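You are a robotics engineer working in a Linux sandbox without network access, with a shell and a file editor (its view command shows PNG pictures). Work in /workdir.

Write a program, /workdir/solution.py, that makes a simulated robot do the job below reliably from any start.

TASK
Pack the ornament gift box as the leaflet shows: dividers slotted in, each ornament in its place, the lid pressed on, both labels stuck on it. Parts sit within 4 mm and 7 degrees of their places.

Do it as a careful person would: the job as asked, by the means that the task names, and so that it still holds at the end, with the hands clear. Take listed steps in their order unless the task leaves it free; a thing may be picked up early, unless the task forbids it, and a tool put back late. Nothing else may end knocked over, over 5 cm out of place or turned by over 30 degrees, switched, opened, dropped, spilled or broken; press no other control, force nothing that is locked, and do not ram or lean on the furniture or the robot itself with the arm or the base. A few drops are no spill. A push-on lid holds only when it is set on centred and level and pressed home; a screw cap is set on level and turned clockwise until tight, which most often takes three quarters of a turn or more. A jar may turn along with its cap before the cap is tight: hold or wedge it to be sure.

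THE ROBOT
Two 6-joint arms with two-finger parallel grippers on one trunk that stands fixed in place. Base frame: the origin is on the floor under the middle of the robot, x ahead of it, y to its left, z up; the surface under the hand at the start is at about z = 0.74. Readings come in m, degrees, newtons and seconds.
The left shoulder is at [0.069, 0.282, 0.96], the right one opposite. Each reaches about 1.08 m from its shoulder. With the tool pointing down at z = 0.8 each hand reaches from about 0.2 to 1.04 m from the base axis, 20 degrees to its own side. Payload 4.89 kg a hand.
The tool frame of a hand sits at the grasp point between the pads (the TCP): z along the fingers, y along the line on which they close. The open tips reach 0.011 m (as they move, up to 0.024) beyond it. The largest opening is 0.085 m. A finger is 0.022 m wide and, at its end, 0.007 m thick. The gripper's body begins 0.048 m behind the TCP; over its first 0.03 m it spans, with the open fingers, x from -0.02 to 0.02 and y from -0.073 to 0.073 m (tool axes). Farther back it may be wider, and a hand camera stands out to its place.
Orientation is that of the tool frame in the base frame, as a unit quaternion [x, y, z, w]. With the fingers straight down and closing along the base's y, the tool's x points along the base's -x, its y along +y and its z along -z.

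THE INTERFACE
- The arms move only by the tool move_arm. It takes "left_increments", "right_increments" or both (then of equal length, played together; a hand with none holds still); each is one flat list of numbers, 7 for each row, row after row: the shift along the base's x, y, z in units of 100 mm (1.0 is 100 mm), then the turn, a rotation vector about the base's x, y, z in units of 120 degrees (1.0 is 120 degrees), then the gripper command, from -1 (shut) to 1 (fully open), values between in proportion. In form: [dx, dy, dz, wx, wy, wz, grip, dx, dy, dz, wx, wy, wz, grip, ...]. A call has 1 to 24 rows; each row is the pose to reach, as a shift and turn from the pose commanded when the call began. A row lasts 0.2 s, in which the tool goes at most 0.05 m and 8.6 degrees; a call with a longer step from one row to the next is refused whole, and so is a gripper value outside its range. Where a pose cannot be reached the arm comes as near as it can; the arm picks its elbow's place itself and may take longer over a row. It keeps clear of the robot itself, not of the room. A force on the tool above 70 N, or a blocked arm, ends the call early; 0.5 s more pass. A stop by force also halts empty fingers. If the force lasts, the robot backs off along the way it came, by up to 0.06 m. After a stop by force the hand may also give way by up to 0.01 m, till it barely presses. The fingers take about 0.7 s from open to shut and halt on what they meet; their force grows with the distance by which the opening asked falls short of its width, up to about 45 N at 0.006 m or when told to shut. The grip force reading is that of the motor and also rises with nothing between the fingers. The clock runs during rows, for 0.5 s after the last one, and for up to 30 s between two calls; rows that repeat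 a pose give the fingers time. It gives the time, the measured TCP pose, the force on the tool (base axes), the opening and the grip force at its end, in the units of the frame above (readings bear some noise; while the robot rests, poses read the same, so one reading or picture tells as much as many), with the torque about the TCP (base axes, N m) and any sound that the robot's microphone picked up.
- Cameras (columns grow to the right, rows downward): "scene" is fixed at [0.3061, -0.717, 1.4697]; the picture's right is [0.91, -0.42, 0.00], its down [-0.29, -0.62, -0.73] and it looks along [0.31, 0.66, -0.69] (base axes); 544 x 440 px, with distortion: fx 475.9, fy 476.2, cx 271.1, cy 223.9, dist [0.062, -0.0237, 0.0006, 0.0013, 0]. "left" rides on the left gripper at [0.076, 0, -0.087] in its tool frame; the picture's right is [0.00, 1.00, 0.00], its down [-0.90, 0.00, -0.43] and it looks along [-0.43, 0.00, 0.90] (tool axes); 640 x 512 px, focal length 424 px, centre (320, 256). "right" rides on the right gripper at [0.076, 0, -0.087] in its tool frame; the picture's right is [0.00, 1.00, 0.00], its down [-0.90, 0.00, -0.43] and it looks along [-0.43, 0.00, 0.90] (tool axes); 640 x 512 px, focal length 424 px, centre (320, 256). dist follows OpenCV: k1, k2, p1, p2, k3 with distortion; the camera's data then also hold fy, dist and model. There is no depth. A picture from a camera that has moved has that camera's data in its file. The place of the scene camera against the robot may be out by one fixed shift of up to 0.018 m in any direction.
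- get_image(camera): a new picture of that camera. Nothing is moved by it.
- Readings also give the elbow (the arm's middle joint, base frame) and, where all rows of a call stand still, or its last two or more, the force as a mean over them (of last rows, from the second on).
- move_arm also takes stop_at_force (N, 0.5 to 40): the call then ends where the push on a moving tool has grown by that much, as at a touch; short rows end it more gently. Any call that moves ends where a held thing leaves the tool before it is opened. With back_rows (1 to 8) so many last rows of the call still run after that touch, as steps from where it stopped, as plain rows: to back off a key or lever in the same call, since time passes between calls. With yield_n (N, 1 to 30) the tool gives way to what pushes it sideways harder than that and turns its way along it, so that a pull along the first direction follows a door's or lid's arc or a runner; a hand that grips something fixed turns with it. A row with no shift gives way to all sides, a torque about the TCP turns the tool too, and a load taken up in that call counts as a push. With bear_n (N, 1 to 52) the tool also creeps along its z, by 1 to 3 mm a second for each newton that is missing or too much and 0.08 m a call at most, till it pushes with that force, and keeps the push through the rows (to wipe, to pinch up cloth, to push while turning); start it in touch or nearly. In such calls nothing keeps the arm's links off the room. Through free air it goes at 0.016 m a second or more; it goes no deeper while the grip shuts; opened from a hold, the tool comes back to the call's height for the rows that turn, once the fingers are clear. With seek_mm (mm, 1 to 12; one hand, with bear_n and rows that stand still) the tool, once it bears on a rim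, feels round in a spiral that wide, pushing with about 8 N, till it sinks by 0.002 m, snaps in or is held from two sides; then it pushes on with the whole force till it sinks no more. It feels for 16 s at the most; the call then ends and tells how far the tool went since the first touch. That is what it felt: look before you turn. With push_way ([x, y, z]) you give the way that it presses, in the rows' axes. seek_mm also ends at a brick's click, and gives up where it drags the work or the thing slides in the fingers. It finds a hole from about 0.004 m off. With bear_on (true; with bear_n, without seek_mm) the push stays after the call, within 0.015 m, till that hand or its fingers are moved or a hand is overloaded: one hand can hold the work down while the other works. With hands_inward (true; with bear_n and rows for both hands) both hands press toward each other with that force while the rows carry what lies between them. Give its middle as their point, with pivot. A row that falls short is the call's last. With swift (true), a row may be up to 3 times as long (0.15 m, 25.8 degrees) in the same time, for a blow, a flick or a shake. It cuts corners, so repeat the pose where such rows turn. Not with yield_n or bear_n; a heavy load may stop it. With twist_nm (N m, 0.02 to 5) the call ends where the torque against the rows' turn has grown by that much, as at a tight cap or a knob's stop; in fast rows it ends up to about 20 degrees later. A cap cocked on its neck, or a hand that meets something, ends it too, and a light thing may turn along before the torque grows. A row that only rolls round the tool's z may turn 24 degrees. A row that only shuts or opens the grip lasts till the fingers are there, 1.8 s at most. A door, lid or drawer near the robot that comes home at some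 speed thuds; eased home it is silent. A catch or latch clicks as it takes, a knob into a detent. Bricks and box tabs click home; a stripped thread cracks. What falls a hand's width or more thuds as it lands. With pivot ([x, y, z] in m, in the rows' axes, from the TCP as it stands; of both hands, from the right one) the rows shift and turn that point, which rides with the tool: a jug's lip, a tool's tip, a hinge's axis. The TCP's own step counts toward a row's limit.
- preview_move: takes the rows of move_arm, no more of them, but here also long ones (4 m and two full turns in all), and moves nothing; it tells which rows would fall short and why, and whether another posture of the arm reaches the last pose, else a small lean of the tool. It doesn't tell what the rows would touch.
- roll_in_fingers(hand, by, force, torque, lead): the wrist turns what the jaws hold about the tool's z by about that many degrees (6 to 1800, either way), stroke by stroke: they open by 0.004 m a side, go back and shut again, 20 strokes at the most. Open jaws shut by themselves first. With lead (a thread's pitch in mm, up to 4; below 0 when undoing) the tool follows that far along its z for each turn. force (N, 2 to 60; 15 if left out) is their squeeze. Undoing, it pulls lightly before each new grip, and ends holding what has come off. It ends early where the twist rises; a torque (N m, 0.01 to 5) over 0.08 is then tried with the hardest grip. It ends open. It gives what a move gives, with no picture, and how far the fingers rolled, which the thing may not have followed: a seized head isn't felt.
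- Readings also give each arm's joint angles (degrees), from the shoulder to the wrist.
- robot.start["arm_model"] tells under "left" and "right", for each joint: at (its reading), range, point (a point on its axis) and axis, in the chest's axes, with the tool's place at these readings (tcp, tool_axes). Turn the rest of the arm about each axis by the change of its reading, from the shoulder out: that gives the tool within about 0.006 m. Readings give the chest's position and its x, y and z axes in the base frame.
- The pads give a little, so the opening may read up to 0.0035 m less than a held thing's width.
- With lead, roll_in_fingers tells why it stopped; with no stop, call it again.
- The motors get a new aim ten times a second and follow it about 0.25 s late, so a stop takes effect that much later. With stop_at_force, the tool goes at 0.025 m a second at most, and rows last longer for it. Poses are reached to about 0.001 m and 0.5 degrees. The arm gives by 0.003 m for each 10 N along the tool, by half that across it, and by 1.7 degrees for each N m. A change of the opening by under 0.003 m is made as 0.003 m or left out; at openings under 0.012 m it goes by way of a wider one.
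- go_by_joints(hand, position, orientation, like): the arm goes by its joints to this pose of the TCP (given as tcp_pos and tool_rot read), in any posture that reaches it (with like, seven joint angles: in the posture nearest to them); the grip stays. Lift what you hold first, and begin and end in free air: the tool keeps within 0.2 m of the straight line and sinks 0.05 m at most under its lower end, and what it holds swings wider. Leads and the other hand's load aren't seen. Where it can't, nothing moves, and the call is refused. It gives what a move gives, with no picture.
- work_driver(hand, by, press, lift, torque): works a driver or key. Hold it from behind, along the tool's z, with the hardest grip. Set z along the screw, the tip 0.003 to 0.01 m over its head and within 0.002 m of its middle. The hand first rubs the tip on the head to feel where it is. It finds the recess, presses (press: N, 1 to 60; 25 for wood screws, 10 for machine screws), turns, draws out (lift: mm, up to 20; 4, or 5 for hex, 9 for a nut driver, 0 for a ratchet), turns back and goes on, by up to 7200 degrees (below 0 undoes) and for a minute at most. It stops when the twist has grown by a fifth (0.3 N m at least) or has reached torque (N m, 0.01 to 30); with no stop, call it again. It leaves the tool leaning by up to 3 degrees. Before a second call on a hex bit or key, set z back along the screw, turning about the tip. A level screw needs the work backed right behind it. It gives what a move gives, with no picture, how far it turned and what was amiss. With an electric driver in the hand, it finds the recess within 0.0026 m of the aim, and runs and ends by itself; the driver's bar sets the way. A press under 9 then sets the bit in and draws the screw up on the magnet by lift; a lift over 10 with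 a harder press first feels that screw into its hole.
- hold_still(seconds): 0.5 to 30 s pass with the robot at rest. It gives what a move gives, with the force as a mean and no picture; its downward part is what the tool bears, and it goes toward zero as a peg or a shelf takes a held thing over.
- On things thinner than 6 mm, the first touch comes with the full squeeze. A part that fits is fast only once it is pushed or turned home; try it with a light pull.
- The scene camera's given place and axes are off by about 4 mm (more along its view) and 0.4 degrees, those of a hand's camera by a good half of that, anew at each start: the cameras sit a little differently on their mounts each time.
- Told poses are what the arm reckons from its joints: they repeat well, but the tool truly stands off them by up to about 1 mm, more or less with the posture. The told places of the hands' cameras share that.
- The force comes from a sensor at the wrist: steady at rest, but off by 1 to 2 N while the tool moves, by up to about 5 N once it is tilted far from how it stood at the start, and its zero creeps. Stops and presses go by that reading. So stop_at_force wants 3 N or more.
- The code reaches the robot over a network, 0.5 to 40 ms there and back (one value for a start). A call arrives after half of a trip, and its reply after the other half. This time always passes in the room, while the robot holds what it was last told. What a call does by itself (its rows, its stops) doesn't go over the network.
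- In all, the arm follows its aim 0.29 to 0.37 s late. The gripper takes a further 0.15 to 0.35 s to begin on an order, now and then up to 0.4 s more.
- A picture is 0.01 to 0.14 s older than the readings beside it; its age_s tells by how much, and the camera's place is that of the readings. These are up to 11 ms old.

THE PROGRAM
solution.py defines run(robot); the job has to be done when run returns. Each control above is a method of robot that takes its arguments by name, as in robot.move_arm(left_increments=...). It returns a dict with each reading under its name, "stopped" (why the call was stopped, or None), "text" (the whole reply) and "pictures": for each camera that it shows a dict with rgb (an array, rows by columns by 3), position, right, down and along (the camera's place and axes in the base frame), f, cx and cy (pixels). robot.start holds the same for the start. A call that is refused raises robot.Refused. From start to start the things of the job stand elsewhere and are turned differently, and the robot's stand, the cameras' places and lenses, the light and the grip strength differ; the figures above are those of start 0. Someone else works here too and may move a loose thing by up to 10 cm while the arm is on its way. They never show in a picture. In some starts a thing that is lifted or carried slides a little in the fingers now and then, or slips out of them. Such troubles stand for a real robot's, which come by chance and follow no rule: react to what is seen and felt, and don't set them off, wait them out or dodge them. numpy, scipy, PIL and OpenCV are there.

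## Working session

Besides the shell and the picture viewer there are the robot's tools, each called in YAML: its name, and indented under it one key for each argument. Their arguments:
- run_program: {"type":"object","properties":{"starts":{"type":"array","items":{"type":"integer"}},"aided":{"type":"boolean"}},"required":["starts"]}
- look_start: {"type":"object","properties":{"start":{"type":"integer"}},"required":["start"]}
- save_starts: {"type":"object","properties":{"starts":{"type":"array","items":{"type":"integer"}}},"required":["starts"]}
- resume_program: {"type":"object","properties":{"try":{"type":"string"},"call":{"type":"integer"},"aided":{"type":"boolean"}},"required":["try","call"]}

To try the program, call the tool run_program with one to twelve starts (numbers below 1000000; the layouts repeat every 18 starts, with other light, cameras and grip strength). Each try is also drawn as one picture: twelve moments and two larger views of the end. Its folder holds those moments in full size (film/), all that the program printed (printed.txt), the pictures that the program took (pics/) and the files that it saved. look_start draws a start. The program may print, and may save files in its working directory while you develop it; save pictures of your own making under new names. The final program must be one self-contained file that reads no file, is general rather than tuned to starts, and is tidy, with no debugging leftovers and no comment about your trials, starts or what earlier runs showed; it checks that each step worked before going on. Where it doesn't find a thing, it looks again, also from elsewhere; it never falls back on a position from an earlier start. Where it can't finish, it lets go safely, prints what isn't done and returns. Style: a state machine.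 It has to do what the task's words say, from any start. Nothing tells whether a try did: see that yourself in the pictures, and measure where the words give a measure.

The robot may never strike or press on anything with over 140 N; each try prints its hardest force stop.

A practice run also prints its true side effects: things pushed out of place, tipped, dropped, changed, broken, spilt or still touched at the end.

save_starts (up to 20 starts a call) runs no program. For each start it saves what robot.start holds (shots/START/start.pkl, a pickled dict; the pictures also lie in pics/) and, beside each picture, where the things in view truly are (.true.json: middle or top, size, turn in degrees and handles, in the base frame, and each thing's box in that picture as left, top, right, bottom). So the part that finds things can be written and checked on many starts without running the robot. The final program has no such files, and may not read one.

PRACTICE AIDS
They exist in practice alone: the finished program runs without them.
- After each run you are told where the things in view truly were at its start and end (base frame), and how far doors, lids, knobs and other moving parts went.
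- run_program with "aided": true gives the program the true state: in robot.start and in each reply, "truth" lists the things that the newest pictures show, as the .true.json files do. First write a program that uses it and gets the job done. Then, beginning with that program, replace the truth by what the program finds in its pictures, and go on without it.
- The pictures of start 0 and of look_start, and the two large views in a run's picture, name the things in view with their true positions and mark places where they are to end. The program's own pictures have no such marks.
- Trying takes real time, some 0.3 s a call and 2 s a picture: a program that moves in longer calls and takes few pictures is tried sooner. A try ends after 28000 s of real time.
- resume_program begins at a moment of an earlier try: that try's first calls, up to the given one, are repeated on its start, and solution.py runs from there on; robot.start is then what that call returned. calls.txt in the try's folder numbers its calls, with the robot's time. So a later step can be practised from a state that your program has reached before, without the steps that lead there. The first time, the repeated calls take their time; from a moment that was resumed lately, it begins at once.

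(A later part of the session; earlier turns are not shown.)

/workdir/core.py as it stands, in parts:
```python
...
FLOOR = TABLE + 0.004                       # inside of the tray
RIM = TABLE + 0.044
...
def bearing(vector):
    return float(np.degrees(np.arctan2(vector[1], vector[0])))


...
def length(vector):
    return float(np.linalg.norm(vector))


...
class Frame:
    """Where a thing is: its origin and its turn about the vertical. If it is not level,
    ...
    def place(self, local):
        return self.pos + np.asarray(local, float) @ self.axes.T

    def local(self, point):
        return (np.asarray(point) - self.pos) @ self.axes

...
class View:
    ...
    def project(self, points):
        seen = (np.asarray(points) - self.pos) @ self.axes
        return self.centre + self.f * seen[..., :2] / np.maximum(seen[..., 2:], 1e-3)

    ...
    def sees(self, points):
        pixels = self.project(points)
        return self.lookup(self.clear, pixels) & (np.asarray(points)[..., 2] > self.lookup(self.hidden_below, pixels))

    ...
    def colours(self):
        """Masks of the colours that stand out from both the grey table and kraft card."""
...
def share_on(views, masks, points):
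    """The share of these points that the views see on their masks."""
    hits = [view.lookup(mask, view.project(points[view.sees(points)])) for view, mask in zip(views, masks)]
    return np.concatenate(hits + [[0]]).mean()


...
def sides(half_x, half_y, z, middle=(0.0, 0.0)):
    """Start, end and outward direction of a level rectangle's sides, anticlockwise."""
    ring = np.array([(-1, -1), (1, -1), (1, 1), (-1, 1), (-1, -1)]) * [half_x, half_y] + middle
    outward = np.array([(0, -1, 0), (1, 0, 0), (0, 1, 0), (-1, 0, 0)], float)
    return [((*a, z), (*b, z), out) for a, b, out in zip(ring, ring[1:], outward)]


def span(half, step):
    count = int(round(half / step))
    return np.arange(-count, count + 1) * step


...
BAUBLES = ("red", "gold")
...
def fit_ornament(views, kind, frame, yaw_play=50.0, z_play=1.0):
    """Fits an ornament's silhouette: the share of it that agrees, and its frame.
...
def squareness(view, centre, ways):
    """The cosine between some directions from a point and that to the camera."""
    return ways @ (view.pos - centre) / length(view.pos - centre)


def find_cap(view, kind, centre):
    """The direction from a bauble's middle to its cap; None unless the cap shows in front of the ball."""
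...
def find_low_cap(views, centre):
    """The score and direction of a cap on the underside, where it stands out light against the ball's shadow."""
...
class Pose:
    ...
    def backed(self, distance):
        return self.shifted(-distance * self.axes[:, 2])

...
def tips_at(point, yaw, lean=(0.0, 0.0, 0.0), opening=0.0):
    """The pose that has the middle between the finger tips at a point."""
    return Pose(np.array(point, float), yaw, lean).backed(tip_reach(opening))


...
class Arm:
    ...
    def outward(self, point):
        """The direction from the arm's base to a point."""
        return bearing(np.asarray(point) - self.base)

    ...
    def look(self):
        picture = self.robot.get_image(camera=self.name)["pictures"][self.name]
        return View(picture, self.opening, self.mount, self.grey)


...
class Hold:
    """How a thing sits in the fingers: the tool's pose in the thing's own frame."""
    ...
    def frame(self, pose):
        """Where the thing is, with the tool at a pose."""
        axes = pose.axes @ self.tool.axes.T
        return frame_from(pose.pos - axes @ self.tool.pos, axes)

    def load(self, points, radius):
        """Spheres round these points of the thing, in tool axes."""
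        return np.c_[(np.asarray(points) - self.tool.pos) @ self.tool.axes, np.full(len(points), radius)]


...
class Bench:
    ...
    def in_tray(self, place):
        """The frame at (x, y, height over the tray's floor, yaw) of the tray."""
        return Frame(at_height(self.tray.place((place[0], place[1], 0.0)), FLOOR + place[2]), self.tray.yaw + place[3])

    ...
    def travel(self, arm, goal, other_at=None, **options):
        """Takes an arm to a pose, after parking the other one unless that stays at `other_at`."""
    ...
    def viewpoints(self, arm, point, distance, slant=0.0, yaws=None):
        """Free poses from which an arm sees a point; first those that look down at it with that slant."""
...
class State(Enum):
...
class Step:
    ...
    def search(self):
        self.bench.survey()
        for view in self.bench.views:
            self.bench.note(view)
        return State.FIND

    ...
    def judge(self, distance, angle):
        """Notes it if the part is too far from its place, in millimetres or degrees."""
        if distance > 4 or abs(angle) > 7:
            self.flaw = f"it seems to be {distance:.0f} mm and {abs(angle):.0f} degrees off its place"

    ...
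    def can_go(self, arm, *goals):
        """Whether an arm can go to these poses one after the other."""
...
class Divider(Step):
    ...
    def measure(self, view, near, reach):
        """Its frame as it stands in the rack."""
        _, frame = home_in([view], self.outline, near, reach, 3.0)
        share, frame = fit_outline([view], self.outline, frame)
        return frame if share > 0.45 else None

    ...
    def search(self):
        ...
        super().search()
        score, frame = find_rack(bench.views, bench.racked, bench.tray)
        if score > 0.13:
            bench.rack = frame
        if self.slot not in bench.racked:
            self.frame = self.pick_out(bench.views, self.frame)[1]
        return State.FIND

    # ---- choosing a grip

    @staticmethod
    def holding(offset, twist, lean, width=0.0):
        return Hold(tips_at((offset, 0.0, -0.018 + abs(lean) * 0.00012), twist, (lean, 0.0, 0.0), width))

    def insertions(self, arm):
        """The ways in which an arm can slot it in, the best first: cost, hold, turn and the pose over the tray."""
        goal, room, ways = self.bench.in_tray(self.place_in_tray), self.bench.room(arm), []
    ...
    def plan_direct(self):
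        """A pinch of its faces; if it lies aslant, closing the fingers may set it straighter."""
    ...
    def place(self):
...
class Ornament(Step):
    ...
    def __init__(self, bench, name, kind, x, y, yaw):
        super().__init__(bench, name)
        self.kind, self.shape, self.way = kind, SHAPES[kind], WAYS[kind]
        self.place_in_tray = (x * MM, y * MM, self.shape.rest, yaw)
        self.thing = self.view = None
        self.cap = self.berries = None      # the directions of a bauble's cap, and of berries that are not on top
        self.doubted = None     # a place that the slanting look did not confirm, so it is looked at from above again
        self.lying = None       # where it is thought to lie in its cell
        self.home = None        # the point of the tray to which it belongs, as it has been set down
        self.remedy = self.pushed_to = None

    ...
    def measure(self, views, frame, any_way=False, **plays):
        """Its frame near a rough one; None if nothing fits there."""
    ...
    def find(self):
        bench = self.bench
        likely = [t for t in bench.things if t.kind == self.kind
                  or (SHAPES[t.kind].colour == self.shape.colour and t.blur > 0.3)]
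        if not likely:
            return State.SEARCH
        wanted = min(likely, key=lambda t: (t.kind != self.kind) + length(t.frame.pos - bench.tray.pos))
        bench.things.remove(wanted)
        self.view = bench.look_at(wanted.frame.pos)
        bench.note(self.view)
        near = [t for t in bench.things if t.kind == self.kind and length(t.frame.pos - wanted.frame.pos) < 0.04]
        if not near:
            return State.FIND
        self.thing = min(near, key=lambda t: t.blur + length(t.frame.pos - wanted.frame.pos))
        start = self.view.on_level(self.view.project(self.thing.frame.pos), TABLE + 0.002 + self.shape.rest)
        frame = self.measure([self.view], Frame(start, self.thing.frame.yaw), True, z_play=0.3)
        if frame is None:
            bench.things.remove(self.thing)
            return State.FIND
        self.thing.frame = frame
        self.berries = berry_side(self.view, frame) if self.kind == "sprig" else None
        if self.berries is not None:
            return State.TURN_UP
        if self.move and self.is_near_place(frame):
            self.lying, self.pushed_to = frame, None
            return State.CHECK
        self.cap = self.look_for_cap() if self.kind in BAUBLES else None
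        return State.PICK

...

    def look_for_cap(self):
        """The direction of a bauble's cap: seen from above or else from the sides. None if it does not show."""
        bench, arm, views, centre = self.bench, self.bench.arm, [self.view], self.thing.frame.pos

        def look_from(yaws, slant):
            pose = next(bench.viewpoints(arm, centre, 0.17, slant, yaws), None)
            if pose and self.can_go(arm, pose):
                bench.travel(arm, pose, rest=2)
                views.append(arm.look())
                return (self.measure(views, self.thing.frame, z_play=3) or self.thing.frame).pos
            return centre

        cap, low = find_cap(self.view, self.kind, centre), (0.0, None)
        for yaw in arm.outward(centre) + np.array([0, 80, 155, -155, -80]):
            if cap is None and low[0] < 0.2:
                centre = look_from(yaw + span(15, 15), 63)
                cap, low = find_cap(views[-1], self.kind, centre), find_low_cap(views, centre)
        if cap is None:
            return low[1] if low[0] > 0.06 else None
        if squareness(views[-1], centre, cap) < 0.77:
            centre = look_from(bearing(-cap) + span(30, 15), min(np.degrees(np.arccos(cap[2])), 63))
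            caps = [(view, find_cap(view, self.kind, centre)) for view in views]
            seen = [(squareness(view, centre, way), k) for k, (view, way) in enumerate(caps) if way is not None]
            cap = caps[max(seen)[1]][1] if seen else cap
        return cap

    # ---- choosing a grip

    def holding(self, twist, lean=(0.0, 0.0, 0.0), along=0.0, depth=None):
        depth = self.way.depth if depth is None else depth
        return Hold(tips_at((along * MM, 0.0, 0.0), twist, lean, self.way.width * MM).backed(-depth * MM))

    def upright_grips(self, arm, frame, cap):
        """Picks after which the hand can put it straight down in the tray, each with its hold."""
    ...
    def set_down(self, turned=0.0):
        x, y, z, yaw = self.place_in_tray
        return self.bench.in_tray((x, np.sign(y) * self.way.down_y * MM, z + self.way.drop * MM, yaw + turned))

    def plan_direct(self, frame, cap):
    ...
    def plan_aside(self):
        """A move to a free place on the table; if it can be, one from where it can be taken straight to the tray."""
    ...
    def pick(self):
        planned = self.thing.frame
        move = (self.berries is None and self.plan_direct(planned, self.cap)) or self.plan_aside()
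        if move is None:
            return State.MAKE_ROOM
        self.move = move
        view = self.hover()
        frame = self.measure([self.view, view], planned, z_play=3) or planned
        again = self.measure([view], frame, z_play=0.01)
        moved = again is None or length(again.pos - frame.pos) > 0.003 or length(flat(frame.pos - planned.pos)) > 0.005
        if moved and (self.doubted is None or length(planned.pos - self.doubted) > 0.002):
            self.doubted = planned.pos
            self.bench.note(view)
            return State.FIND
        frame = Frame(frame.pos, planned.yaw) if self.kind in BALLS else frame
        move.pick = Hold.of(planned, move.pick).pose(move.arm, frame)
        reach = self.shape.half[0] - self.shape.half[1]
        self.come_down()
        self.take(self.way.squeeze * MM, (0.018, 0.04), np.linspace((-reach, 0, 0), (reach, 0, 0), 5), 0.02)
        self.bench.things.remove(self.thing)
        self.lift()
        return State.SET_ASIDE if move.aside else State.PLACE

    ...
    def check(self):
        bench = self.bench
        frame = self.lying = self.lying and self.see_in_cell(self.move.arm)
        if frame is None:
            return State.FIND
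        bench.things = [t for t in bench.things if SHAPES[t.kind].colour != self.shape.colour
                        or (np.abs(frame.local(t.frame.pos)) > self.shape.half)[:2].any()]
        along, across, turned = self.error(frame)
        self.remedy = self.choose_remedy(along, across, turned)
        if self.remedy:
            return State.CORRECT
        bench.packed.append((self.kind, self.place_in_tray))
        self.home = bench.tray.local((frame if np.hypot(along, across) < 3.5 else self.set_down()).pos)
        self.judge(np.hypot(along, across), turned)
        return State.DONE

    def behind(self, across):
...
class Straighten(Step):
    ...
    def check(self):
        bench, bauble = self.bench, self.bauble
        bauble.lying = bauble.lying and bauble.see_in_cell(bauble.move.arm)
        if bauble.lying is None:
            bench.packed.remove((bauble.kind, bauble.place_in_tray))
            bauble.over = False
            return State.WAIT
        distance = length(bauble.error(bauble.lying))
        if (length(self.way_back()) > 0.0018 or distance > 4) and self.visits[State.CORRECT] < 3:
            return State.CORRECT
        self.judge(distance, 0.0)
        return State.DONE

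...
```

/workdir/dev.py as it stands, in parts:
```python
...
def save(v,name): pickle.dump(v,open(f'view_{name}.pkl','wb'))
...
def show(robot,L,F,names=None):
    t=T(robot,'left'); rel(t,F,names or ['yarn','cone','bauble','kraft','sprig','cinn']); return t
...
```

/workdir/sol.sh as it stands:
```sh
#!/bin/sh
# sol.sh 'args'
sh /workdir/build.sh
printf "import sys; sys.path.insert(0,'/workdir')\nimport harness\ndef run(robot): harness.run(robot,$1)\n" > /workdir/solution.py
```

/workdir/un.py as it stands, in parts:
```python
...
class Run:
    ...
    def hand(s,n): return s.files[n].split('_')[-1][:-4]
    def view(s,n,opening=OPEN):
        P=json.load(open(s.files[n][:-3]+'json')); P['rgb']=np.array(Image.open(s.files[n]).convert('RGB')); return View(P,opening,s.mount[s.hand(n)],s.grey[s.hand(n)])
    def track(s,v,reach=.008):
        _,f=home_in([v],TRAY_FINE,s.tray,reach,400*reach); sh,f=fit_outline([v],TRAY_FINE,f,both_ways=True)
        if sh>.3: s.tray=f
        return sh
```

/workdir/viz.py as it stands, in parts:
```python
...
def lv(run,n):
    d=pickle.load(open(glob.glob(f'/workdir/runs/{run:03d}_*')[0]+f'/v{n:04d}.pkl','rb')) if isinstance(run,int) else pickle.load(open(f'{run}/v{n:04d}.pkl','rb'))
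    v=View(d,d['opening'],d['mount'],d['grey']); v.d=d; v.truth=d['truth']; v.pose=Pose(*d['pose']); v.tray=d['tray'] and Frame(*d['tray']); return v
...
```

View /workdir/tmp/a.png

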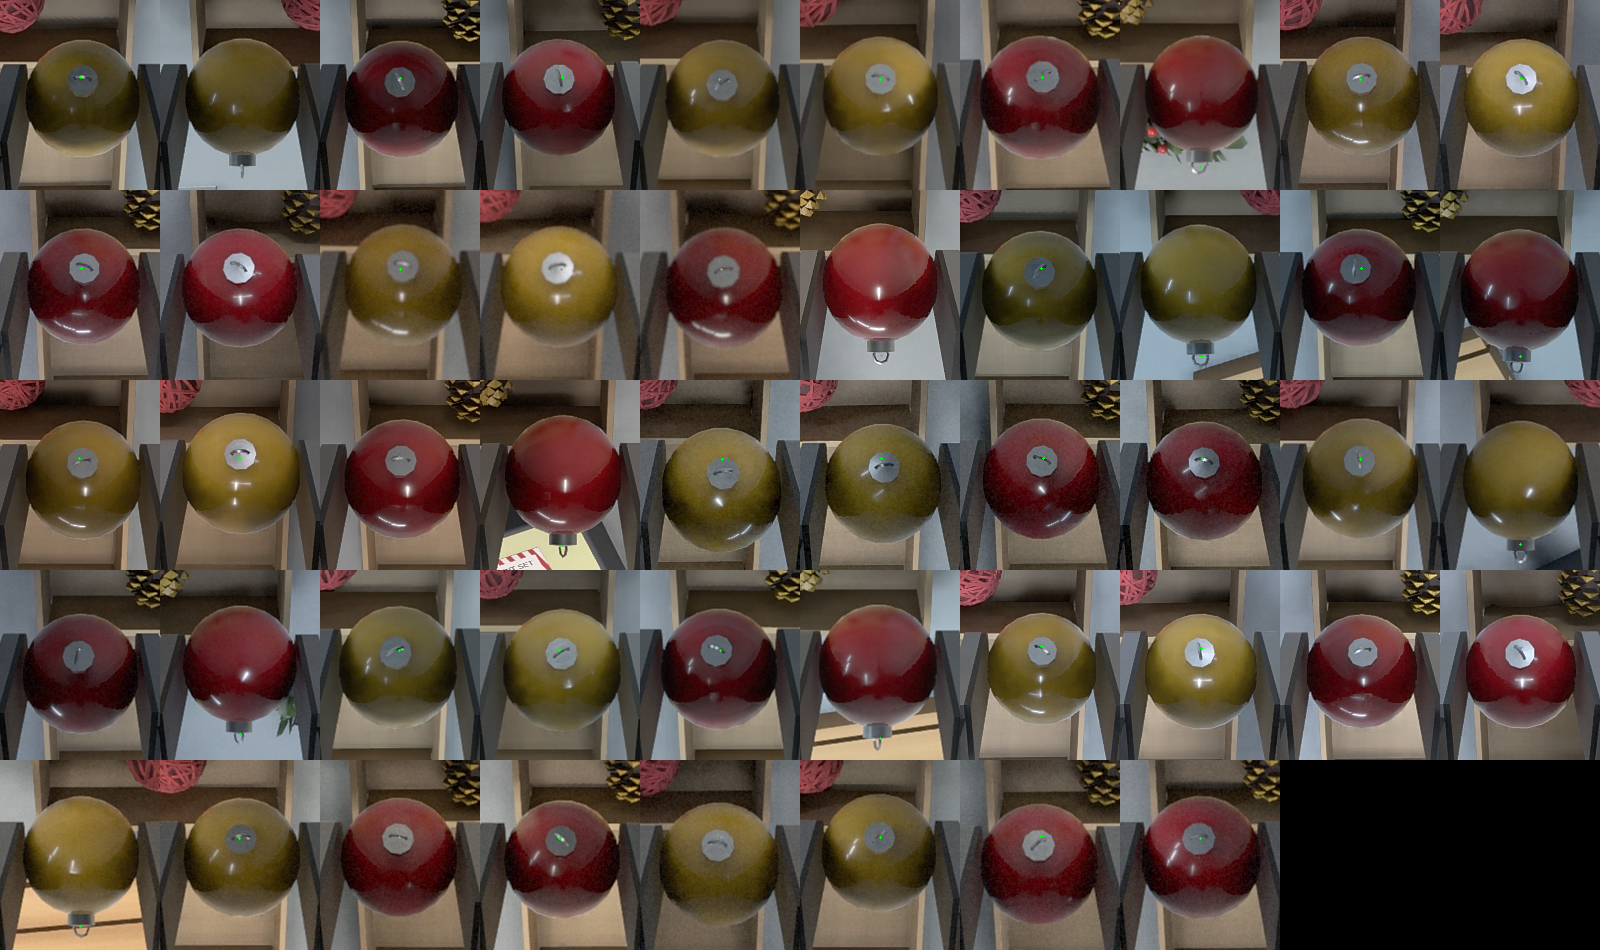

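```bash
cd /workdir && cat > t_inhand2.py <<'E'
from viz import *
import sys,re
rows=[]
for d in sorted(glob.glob('runs/105_*')):
    log=open(d+'/log.txt').read()
    for f in sorted(glob.glob(d+'/v*.pkl')):
        n=int(f[-8:-4])
        if not 200<n<420: continue
        D=pickle.load(open(f,'rb'))
        if 'bauble' not in D['tag'][0] or D['tag'][1]!='place' or D['opening']>.04: continue
        v=lv(d,n); kind='gold' if 'gold' in D['tag'][0] else 'red'
        hold=Hold(tips_at((0,0,0),0,(0,0,0),.035).backed(-.0045)); c=hold.frame(v.pose).pos
        sg=1 if 'first' in D['tag'][0] else -1
        ax=v.tray.axes*[sg,sg,1]
        exp=ax@np.array([np.sin(np.radians(48.5)),0,np.cos(np.radians(48.5))]); sq=squareness(v,c,exp)
        xs=[x for x in v.truth if kind+' bauble' in x['name'] and length(np.array(x['centre'])-c)<.02]
        blk=log.split(D['tag'][0]+'  @')[1].split('\n#')[0]
        end=[float(x) for x in re.search(r'TRUE \[([^]]*)\]',blk)[1].split()]; est=[float(x) for x in re.search(r'done @\d+ cpu \d+ err \[([^]]*)\]',blk)[1].split()]
        lean=re.findall(r'pick>place.* lean (\d+)',blk)[-1]
        t=(np.array(xs[0]['centre'])-c)@ax*1000-[1.9,0,0] if xs else np.full(3,np.nan)
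        o=[]
        for zp in (.01,30):
            sh,fr=fit_ornament([v],kind,Frame(c,0.),z_play=zp); o+=list((fr.pos-c)@ax*1000)+[sh]
        rows.append([sq,*t,*o,sg*end[0]-1.9,end[1],sg*est[0],est[1]])
        print(d[14:],n,kind[0],'lean',lean,'sq %.1f'%sq,'true',t.round(1),'fit z0',np.round(o[:4],1),'free',np.round(o[4:],1),'end %.1f %.1f est %.1f %.1f'%tuple(rows[-1][-4:]))
R=np.array(rows); np.save('tmp/inhand.npy',R)
print(np.nanstd(R,0).round(2)); print(np.nanmean(R,0).round(2))
ok=~np.isnan(R[:,1]); print(np.corrcoef(R[ok].T)[[1,12,14]].round(2))
E
python3 t_inhand2.py
```

```text
106 234 g lean 48 sq 1.0 true [-0.7 -0.3  0.3] fit z0 [-1.   0.5 -0.   0.8] free [ -9.7   0.6 -12.2   0.7] end -1.2 -1.2 est -1.4 -1.4
106 252 g lean 47 sq 0.1 true [-0.4 -0.5  1.2] fit z0 [-2.6  0.5 -0.   0.8] free [ 13.7   0.7 -23.8   0.7] end -0.3 -1.3 est 0.6 -1.2
106 270 r lean 48 sq 1.0 true [-1.2  0.3  0.4] fit z0 [-1.   0.2 -0.   0.8] free [ -9.3   0.2 -11.5   0.7] end -0.9 -1.5 est -1.3 -0.6
106 289 r lean 48 sq 1.0 true [-0.9  0.5 -0. ] fit z0 [-0.1  0.5 -0.   0.8] free [-6.9  0.4 -9.6  0.7] end -0.9 -1.5 est -1.4 -0.3
107 235 g lean 19 sq 1.0 true [-0.7 -0.2  0.2] fit z0 [ 0.2 -0.2 -0.   0.8] free [-7.2 -0.1 -9.8  0.7] end -2.4 -0.6 est -2.1 -1.3
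107 254 g lean 48 sq 1.0 true [-0.9  0.   1. ] fit z0 [ 1.5 -0.3 -0.   0.7] free [ -8.2  -0.2 -13.3   0.7] end -0.2 -0.1 est 0.7 -0.7
107 274 r lean 49 sq 1.0 true [-0.   0.7  2.4] fit z0 [ 0.9  1.  -0.   0.9] free [ -6.2   0.8 -10.2   0.8] end 0.5 -1.3 est -0.1 -1.2
107 315 r lean 18 sq 0.1 true [-0.4 -0.7 -1.1] fit z0 [-3.6  0.9 -0.   0.8] free [ 14.4   0.3 -25.    0.7] end 0.7 -2.2 est 1.5 -2.4
108 238 g lean 48 sq 1.0 true [-0.  -0.8  1.3] fit z0 [ 1.5  0.  -0.   0.8] free [-5.   0.1 -9.1  0.7] end -0.8 1.3 est 0.0 0.2
108 257 g lean 48 sq 1.0 true [0.  0.4 0.8] fit z0 [ 1.5 -0.1 -0.   0.9] free [ -6.6   0.1 -11.5   0.8] end 0.1 -0.7 est 0.1 -1.1
108 275 r lean 48 sq 1.0 true [-0.9  0.  -0.2] fit z0 [ 0.9 -0.4 -0.   0.9] free [ -6.6  -0.6 -10.4   0.8] end -1.1 -2.8 est -2.1 -1.6
108 293 r lean 49 sq 1.0 true [-0.2 -0.   0.9] fit z0 [ 1.   0.4 -0.   0.9] free [ -7.2   0.4 -11.6   0.8] end 1.7 -0.6 est 0.9 0.2
109 240 g lean 49 sq 1.0 true [-0.4  0.2  1.1] fit z0 [ 1.6 -0.2 -0.   0.8] free [-5.2 -0.2 -9.1  0.7] end 0.9 -1.3 est 0.2 -0.3
109 258 g lean 49 sq 1.0 true [-0.  -0.6  0.3] fit z0 [ 2.1  0.6 -0.   0.9] free [ -5.6   0.7 -10.6   0.8] end -0.1 -1.3 est -0.0 -1.1
109 277 r lean 48 sq 1.0 true [-0.3  0.4  1.3] fit z0 [ 0.5 -0.8 -0.   0.8] free [-6.7 -0.9 -9.7  0.8] end -0.3 -0.3 est -0.2 -1.0
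109 298 r lean 47 sq 0.1 true [-0.6  0.3  1.9] fit z0 [-1.9 -0.3 -0.   1. ] free [ 3.  -0.3 -6.7  1. ] end -2.2 -1.3 est -1.6 -1.3
110 255 g lean 48 sq 1.0 true [-0.1 -0.3  1.3] fit z0 [ 0.7  1.  -0.   0.5] free [-18.3  -2.1 -27.1   0.5] end -0.6 -2.9 est -0.8 -2.0
110 273 g lean 47 sq 0.1 true [-1.7  0.3  1.9] fit z0 [-3.9 -0.2 -0.   0.7] free [ 24.1   0.9 -41.    0.6] end -0.4 -0.9 est -0.9 0.2
110 291 r lean 49 sq 1.0 true [-0.9 -0.4 -0.1] fit z0 [ 1.2  1.1 -0.   0.7] free [-11.5   1.  -17.5   0.5] end -2.2 0.8 est -2.0 0.1
110 336 r lean 35 sq 0.1 true [-1.4  0.4  4.2] fit z0 [ 0.1  0.2 -0.   0.6] free [ 4.5  0.1 -6.   0.6] end -1.0 -1.1 est -0.7 -2.5
111 247 g lean 48 sq 1.0 true [-0.5 -0.4  0.2] fit z0 [-0.1 -0.  -0.   0.7] free [ -7.7  -0.1 -10.3   0.7] end -2.3 -0.3 est -2.1 0.2
111 266 g lean 48 sq 1.0 true [1.5 0.4 2.6] fit z0 [ 2.2 -0.1 -0.   0.9] free [-3.2 -0.  -7.5  0.9] end 1.8 -1.0 est 2.0 -0.9
111 284 r lean 48 sq 1.0 true [-0.7 -0.2  0.4] fit z0 [-0.5 -0.7 -0.   0.8] free [-6.9 -0.7 -8.6  0.8] end -0.8 -1.1 est -1.5 -1.6
111 302 r lean 48 sq 0.1 true [-1.   0.2  0.8] fit z0 [-0.6  0.9 -0.   1. ] free [  7.7   0.9 -11.7   1. ] end -0.8 -1.1 est -0.5 -0.2
112 263 g lean 48 sq 1.0 true [-2.9 -0.1  4.9] fit z0 [-4.7  1.  -0.   0.8] free [-6.4  0.9 -2.2  0.8] end -2.0 -1.4 est -1.6 -1.1
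112 282 g lean 48 sq 1.0 true [-2.   0.1  0.9] fit z0 [-0.1  0.2 -0.   0.8] free [-13.2   0.3 -17.9   0.8] end -2.0 -1.4 est -2.6 -1.0
112 300 r lean 48 sq 1.0 true [-1.9  0.1  1. ] fit z0 [-0.8  0.3 -0.   0.9] free [-5.2  0.2 -5.8  0.9] end -1.4 -0.6 est -0.8 -0.3
112 318 r lean 49 sq 1.0 true [-1.3 -0.1 -0.3] fit z0 [-0.3 -0.7 -0.   0.8] free [-10.4  -0.4 -13.8   0.7] end -2.2 -1.2 est -2.1 -1.1
113 277 g lean 48 sq 1.0 true [ 1.5 -0.7  4.9] fit z0 [-0.1  0.2 -0.   0.7] free [-5.7  0.2 -7.7  0.7] end 2.3 -0.9 est 2.2 -1.4
113 295 g lean 48 sq 0.1 true [-0.4  0.3  4.9] fit z0 [ 0.3  0.8 -0.   0.9] free [ 4.7  0.7 -6.2  0.8] end -1.9 -0.3 est -0.9 -0.7
113 313 r lean 49 sq 1.0 true [-0.2 -0.1  5.2] fit z0 [-2.2 -0.1 -0.   0.8] free [-7.2 -0.3 -6.7  0.8] end 1.1 -1.9 est 0.4 -1.6
113 331 r lean 48 sq 0.1 true [-1.2 -0.3  2.6] fit z0 [-1.1  0.  -0.   0.9] free [ 4.8 -0.  -8.5  0.9] end -1.1 -1.5 est -1.6 -0.8
114 235 g lean 48 sq 1.0 true [-1.   0.1  1.4] fit z0 [ 2.6  1.  -0.   0.7] free [-15.1  -0.9 -22.9   0.5] end -0.5 -1.3 est 0.1 -2.2
114 254 g lean 48 sq 1.0 true [-1.2 -0.1  0.9] fit z0 [-0.3 -0.5 -0.   0.9] free [-7.5 -0.5 -9.4  0.7] end -1.3 -0.1 est -0.9 -0.2
114 287 r lean 50 sq 1.0 true [-2.9  0.6  0.5] fit z0 [ 0.1  1.  -0.   0.6] free [-11.    0.7 -14.7   0.6] end -2.4 -0.8 est -2.1 -0.4
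114 305 r lean 47 sq 0.1 true [ 0.5 -0.4  1.7] fit z0 [-3.1  0.6 -0.   0.8] free [ 15.6   1.9 -24.6   0.7] end -0.1 -2.5 est -0.4 -2.5
115 246 g lean 48 sq 1.0 true [-2.3 -0.  -1.9] fit z0 [-0.2  0.6 -0.   0.8] free [ -9.4   0.8 -13.3   0.8] end -2.2 -2.3 est -3.1 -1.1
115 265 g lean 48 sq 1.0 true [-0.8  0.5  2.3] fit z0 [ 0.2  0.2 -0.   0.7] free [ -8.7   0.4 -12.6   0.6] end -1.2 0.7 est -1.0 0.6
115 283 r lean 49 sq 1.0 true [-2.2 -0.1  1.2] fit z0 [-1.1  0.1 -0.   0.8] free [ -8.7   0.2 -10.8   0.8] end -2.2 0.7 est -2.0 0.2
115 301 r lean 48 sq 1.0 true [-2.3  0.1  0.5] fit z0 [-0.3 -0.2 -0.   0.9] free [-10.3  -0.  -14.5   0.8] end -2.2 -2.3 est -1.8 -2.2
116 246 g lean 47 sq 0.1 true [ 0.3 -0.1  0.6] fit z0 [-3.1  0.6 -0.   0.8] free [ 11.7   1.1 -21.2   0.7] end -0.1 -1.6 est 0.7 -0.4
116 264 g lean 48 sq 1.0 true [-1.1  0.1  1.4] fit z0 [ 1.3 -0.2 -0.   0.6] free [-10.9   1.2 -17.2   0.7] end -1.2 0.3 est -0.6 -0.5
116 283 r lean 48 sq 1.0 true [0.1 0.4 0.9] fit z0 [-0.1  0.5 -0.   0.8] free [-5.4  0.5 -7.4  0.7] end 0.4 -0.6 est -0.5 -0.6
116 302 r lean 48 sq 1.0 true [-1.4 -0.6  0.8] fit z0 [ 1.6 -0.3 -0.   0.6] free [-16.7  -2.6 -24.9   0.5] end -0.7 -1.5 est -1.2 -0.2
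117 253 g lean 49 sq 1.0 true [0.1 1.2 4.5] fit z0 [-2.1  0.9 -0.   0.7] free [-6.8  0.9 -6.7  0.7] end -0.2 -2.3 est -0.5 -1.4
117 277 g lean 16 sq 1.0 true [-0.1 -0.2  0.1] fit z0 [ 3.7  1.5 -0.   0.7] free [-13.    0.5 -25.2   0.6] end 0.8 -2.2 est 1.0 -1.7
117 297 r lean 48 sq 1.0 true [-1.6  1.   1.4] fit z0 [-2.5  0.4 -0.   0.8] free [-7.2  0.4 -6.8  0.7] end -2.0 -0.2 est -2.1 -0.9
117 315 r lean 48 sq 1.0 true [ 0.6 -0.8  3.4] fit z0 [ 1.6  0.4 -0.   0.8] free [ -7.6   0.5 -13.1   0.6] end 0.9 -1.3 est 1.5 -0.5
[0.36 0.95 0.43 1.57 1.76 0.54 0.   0.09 8.73 0.77 7.31 0.11 1.2  0.92 1.23 0.77]
[  0.79  -0.75   0.01   1.39  -0.21   0.27  -0.     0.78  -4.59   0.18 -13.3    0.72  -0.71  -1.06  -0.68  -0.91]
[[-0.07  1.   -0.21  0.25  0.26  0.02 -0.37  0.07  0.17  0.01  0.03  0.06  0.76 -0.06  0.75 -0.13]
 [ 0.    0.76 -0.16  0.28  0.2   0.09 -0.41  0.01  0.17 -0.01 -0.1   0.01  1.   -0.21  0.9  -0.14]
 [-0.12  0.75 -0.24  0.33  0.19  0.15 -0.44  0.01  0.25  0.06 -0.11  0.01  0.9  -0.04  1.   -0.13]]
```

```bash
cd /workdir && cat > t_215.py <<'E'
from un import *
import sys
R=Run('106_start215',(579,-3,167))
for n in R.ns:
    if not 240<n<500: continue
    v=R.view(n); t0=R.tray
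    if not .2<v.pos[2]-RIM<.3 : continue
    sh=R.track(v)
    if sh<.3: continue
    o=''
    for kind,sx,sy in (('gold',1,-1),('gold',-1,1),('red',1,1),('red',-1,-1)):
        g=R.tray.place((sx*.0843,sy*.0613,FLOOR-RIM+.0175))
        if not v.sees(g[None]).all() or length(v.project(g)-v.centre)>150: continue
        s,f=fit_ornament([v],kind,Frame(g,0.),z_play=.01)
        if s>.5: o+=' %s%+d %s'%(kind,sx,((f.pos-g)@R.tray.axes*1000*[sx,sy,1])[:2].round(1))
    print(n,R.hand(n),(R.tray.pos[:2]*1000).round(1),round(R.tray.yaw,1),o)
E
python3 t_215.py; grep -n "def wipe" -A22 core.py; grep -n "def free_spots" -A22 core.py;  grep -n "def viewpoints" -A40 core.py
```

```text
251 left [575.9  -4.3] 166.0 
257 left [575.7  -4.4] 166.0 
277 left [575.7  -4.7] 166.0  gold+1 [-0.6 -1.6]
297 left [575.6  -4.1] 166.0  gold-1 [ 2.5 -0.8]
318 right [576.6  -4.3] 165.9  red+1 [-0.6 -2. ]
362 left [575.7  -4.3] 166.0  red-1 [ 1.4 -2.3]
384 left [575.8  -4.3] 166.0 
390 left [575.9  -4.7] 166.0  gold-1 [ 3.3 -0.5]
430 left [575.9  -3.9] 166.0 
437 left [576.   -3.9] 166.0  gold+1 [ 0.2 -1.5] red-1 [ 2.3 -1.6]
458 left [575.9  -4.2] 166.0 
465 left [575.9  -4.2] 166.0 
483 left [575.9  -4. ] 166.0 
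490 left [576.   -4.1] 166.0 
492 left [575.8  -4.1] 166.0  gold+1 [-0.6 -1.7]
494 left [575.9  -3.8] 166.0  gold-1 [ 2.8 -0.5]
497 right [576.7  -3.6] 165.9  red+1 [-0.3 -1.9]
1061:    def wipe(self, stroke, force):
1062-        """Goes sideways by a stroke, pressing down with that force, and lifts off."""
1063-        self.follow(self.pose.shifted(stroke), step=max(0.002, length(stroke) / 20), bear_n=force, push_way=[0, 0, -1])
1064-        self.follow(self.pose.raised(0.05), step=0.012, rest=2)
1065-        self.pose = self.actual
1066-
1067-    def grip(self, opening):
1068-        """Sets the fingers; opening them ends the carrying of a load."""
1069-        if opening > self.asked:
1070-            self.load = None
1071-        self._play([self.pose] * 2, opening)
1072-
1073-    def squeeze(self, opening, pose):
1074-        """Closes the fingers on something at a pose and waits until they have come to rest."""
1075-        for _ in range(6):
1076-            before = self.opening
1077-            if not self._play(steps_between(self.pose, pose, 0.004, 5)[:20] + [pose], opening) \
1078-                    and abs(self.opening - before) < 0.0004:
1079-                return
1080-
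1081-    def look(self):
1082-        picture = self.robot.get_image(camera=self.name)["pictures"][self.name]
1083-        return View(picture, self.opening, self.mount, self.grey)
1354:    def free_spots(self):
1355-        """Bare places on the table where a thing can be put down for a while."""
1356-        nearest = max(0.34, self.leaflet.pos[0] - 0.52)
1357-        spots = corners(np.arange(nearest, 0.85, 0.03), np.arange(-0.4, 0.4, 0.03), (TABLE,))
1358-        around = corners(span(0.045, 0.015), span(0.045, 0.015), (0.0,))
1359-        blocks = np.vstack([self.clutter()[1:], self.leaflet_block()])
1360-        bare = []
1361-        for spot in spots:
1362-            kraft = [v.lookup(v.colours["kraft"], v.project(spot + around)).mean()
1363-                     for v in self.views if v.sees(spot + around).all()]
1364-            gap = clearance(blocks, np.r_[spot + 0.015 * UP, 0.0][None])
1365-            if kraft and min(kraft) < 0.03 and gap > 0.065:
1366-                bare.append((length(spot - self.tray.pos) - 4 * min(gap, 0.1), tuple(spot)))
1367-        return [np.array(spot) for _, spot in sorted(bare)]
1368-
1369-
1370-# ------------------------------------------------------------------ the steps of the job
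1371-
1372-class State(Enum):
1373-    FIND = "find"           # measure the part from close by
1374-    SEARCH = "search"       # look over the whole table again
1375-    PICK = "pick"
1376-    MAKE_ROOM = "make_room"  # drag it to where the fingers can get round it
1249:    def viewpoints(self, arm, point, distance, slant=0.0, yaws=None):
1250-        """Free poses from which an arm sees a point; first those that look down at it with that slant."""
1251-        blocks = np.vstack([self.room(arm), self.clutter()])
1252-        yaws = arm.outward(point) + span(150, 30) if yaws is None else yaws
1253-        choices = [(abs(25 + pitch - slant) + 0.06 * abs(yaw - arm.pose.yaw), yaw, pitch)
1254-                   for yaw in yaws for pitch in (-22, -10, 0, 12, 25, 38)]
1255-        for _, yaw, pitch in sorted(choices):
1256-            pose = arm.unwound(aimed(point, yaw, distance, pitch * heading(yaw)))
1257-            if self.is_free(arm, [pose], OPEN, blocks):
1258-                yield pose
1259-
1260-    def look_at(self, point, distance=0.22, arm=None, **options):
1261-        """A close picture of a point, taken with an empty hand."""
1262-        for arm in [arm] if arm else self.nearer_first(point):
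1263-            for pose in self.viewpoints(arm, point, distance, **options):
1264-                if self.route(arm, pose, self.room(arm)):
1265-                    self.travel(arm, pose, opening=OPEN, rest=2)
1266-                    return arm.look()
1267-        raise Trouble("no arm can look there")
1268-
1269-    def look_round(self, point, turned=0.0):
1270-        """Slanting pictures of a point from four sides, as far as the arms can go."""
1271-        arm, views = self.nearer_first(point)[0], []
1272-        for yaw in arm.outward(point) + wrap(turned, 90) / 2 + np.array([-135, -45, 45, 135]):
1273-            with suppress(Trouble):
1274-                views.append(self.look_at(point, 0.32, arm, slant=28, yaws=yaw + span(30, 15)))
1275-        return views
1276-
1277-    def survey(self):
1278-        """Pictures of the whole table from high up, each time from somewhat other places."""
1279-        shift = 0.05 * heading(140 * self.surveys) * (self.surveys > 0)
1280-        views = {name: [] for name in self.arms}
1281-        for arm in (self.arm, self.arm.partner):
1282-            if self.rack:
1283-                self.travel(arm, arm.park, arm.partner.pose)
1284-            arm.go(arm.pose.at_height(max(arm.pose.pos[2], 1.08)), opening=0.0 if self.surveys % 2 else OPEN)
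1285-        for (name, x, y), (next_name, *_) in zip(self.SURVEY, self.SURVEY[1:] + self.SURVEY[1:2]):
1286-            arm, target = self.arms[name], (x, y, TABLE) + shift * (1, 0.4, 0)
1287-            poses = [aimed(target, 0.0, 0.48, (lean, 0.0, 0.0)) for lean in range(-20, 20, 4)]
1288-            arm.go(next(pose for pose in poses if arm.joints(pose.raised(0.01))), rest=2)
1289-            views[name].append(arm.look())
```

```bash
cd /workdir && cat ed.py && cat > tmp/e1.py <<'E'
import sys; sys.path.insert(0,'/workdir')
p='/workdir/src/55_ornament.py'; s=open(p).read()
def rep(a,b):
    global s
    assert s.count(a)==1,(s.count(a),a); s=s.replace(a,b)
i=s.index('    def look_for_cap(self):'); j=s.index('    # ---- choosing a grip')
s=s[:i]+'''    def look_for_cap(self):
        """The direction of a bauble's cap: seen from above or else from the sides. None if it does not show."""
        bench, arm, views, centre = self.bench, self.bench.arm, [self.view], self.thing.frame.pos

        def look_from(yaws, slant):
            """Adds a picture from that side. False if there is none, or if the ball is hidden in it."""
            nonlocal centre
            pose = next(bench.viewpoints(arm, centre, 0.17, slant, yaws), None)
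            if not (pose and self.can_go(arm, pose)):
                return False
            bench.travel(arm, pose, rest=2)
            view = arm.look()
            if share_on([view], [view.colours[self.shape.colour]], centre + 0.8 * self.shape.points) < 0.5:
                return False
            views.append(view)
            centre = (self.measure(views, self.thing.frame, z_play=3) or self.thing.frame).pos
            return True

        def confirmed_cap():
            """A cap that the last picture shows near the ball's edge counts only if a square look shows it too."""
            cap = find_cap(views[-1], self.kind, centre)
            if cap is None or squareness(views[-1], centre, cap) > 0.77:
                return cap
            look_from(bearing(-cap) + span(30, 15), min(np.degrees(np.arccos(cap[2])), 63))
            return find_cap(max(views, key=lambda view: squareness(view, centre, cap)), self.kind, centre)

        found, low = confirmed_cap(), (0.0, None)
        for yaw in arm.outward(centre) + np.array([0, 80, 155, -155, -80]):
            if found is None and low[0] < 0.2 and look_from(yaw + span(15, 15), 63):
                found, low = confirmed_cap(), find_low_cap(views, centre)
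        return low[1] if found is None and low[0] > 0.06 else found

'''+s[j:]
rep('''            self.lying, self.pushed_to = frame, None
            return State.CHECK
        self.cap''','''            self.lying, self.pushed_to, self.cap = frame, None, None
            return State.CHECK
        self.cap''')
rep('''        move = (self.berries is None and self.plan_direct(planned, self.cap)) or self.plan_aside()
''','''        cap_hidden = self.kind in BAUBLES and self.cap is None and self.visits[State.SET_ASIDE] < 3
        move = (self.berries is None and not cap_hidden and self.plan_direct(planned, self.cap)) or self.plan_aside()
''')
rep('''        self.home = bench.tray.local((frame if np.hypot(along, across) < 3.5 else self.set_down()).pos)
        self.judge(np.hypot(along, across), turned)
        return State.DONE
''','''        distance, goal = np.hypot(along, across), bench.in_tray(self.place_in_tray).pos
        near = goal + (frame.pos - goal) * 2 / max(distance, 2)
        self.home = bench.tray.local(near if distance < 4.5 else self.set_down().pos)
        self.judge(distance, turned)
        return State.DONE
''')
rep('''        self.home = None        # the point of the tray to which it belongs, as it has been set down
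''','''        self.home = None        # where in the tray a bauble is to stay: rolling it nearer would turn its cap too far
''')
rep('''or distance > 4) and self.visits[State.CORRECT] < 3:
            return State.CORRECT
        self.judge(distance, 0.0)
''','''or distance > 3) and self.visits[State.CORRECT] < 3:
            return State.CORRECT
        self.flaw = "its cap may point the wrong way" if bauble.cap is None else None
        self.judge(distance, 0.0)
''')
open(p,'w').write(s)
E
python3 tmp/e1.py && sh sol.sh "only=(0,1,2,3,4,5,6,7,8,9,10,11,16,17,18,19),rolled={8:(3.0,0),9:(-3,0),10:(0,-2.3),11:(2.5,-1.5)}" && awk 'length>120' core.py
```

```text
def sub(f,a,b,n=1):
    f='/workdir/src/'+f if '/' not in f and f[0].isdigit() else f
    s=open(f).read(); assert s.count(a)>=1,(f,a[:60]); open(f,'w').write(s.replace(a,b,n))
def cut(f,a,b,new):
    f='/workdir/src/'+f if '/' not in f and f[0].isdigit() else f
    s=open(f).read(); i=s.index(a); j=s.index(b,i) if b else len(s); open(f,'w').write(s[:i]+new+s[j:])
```

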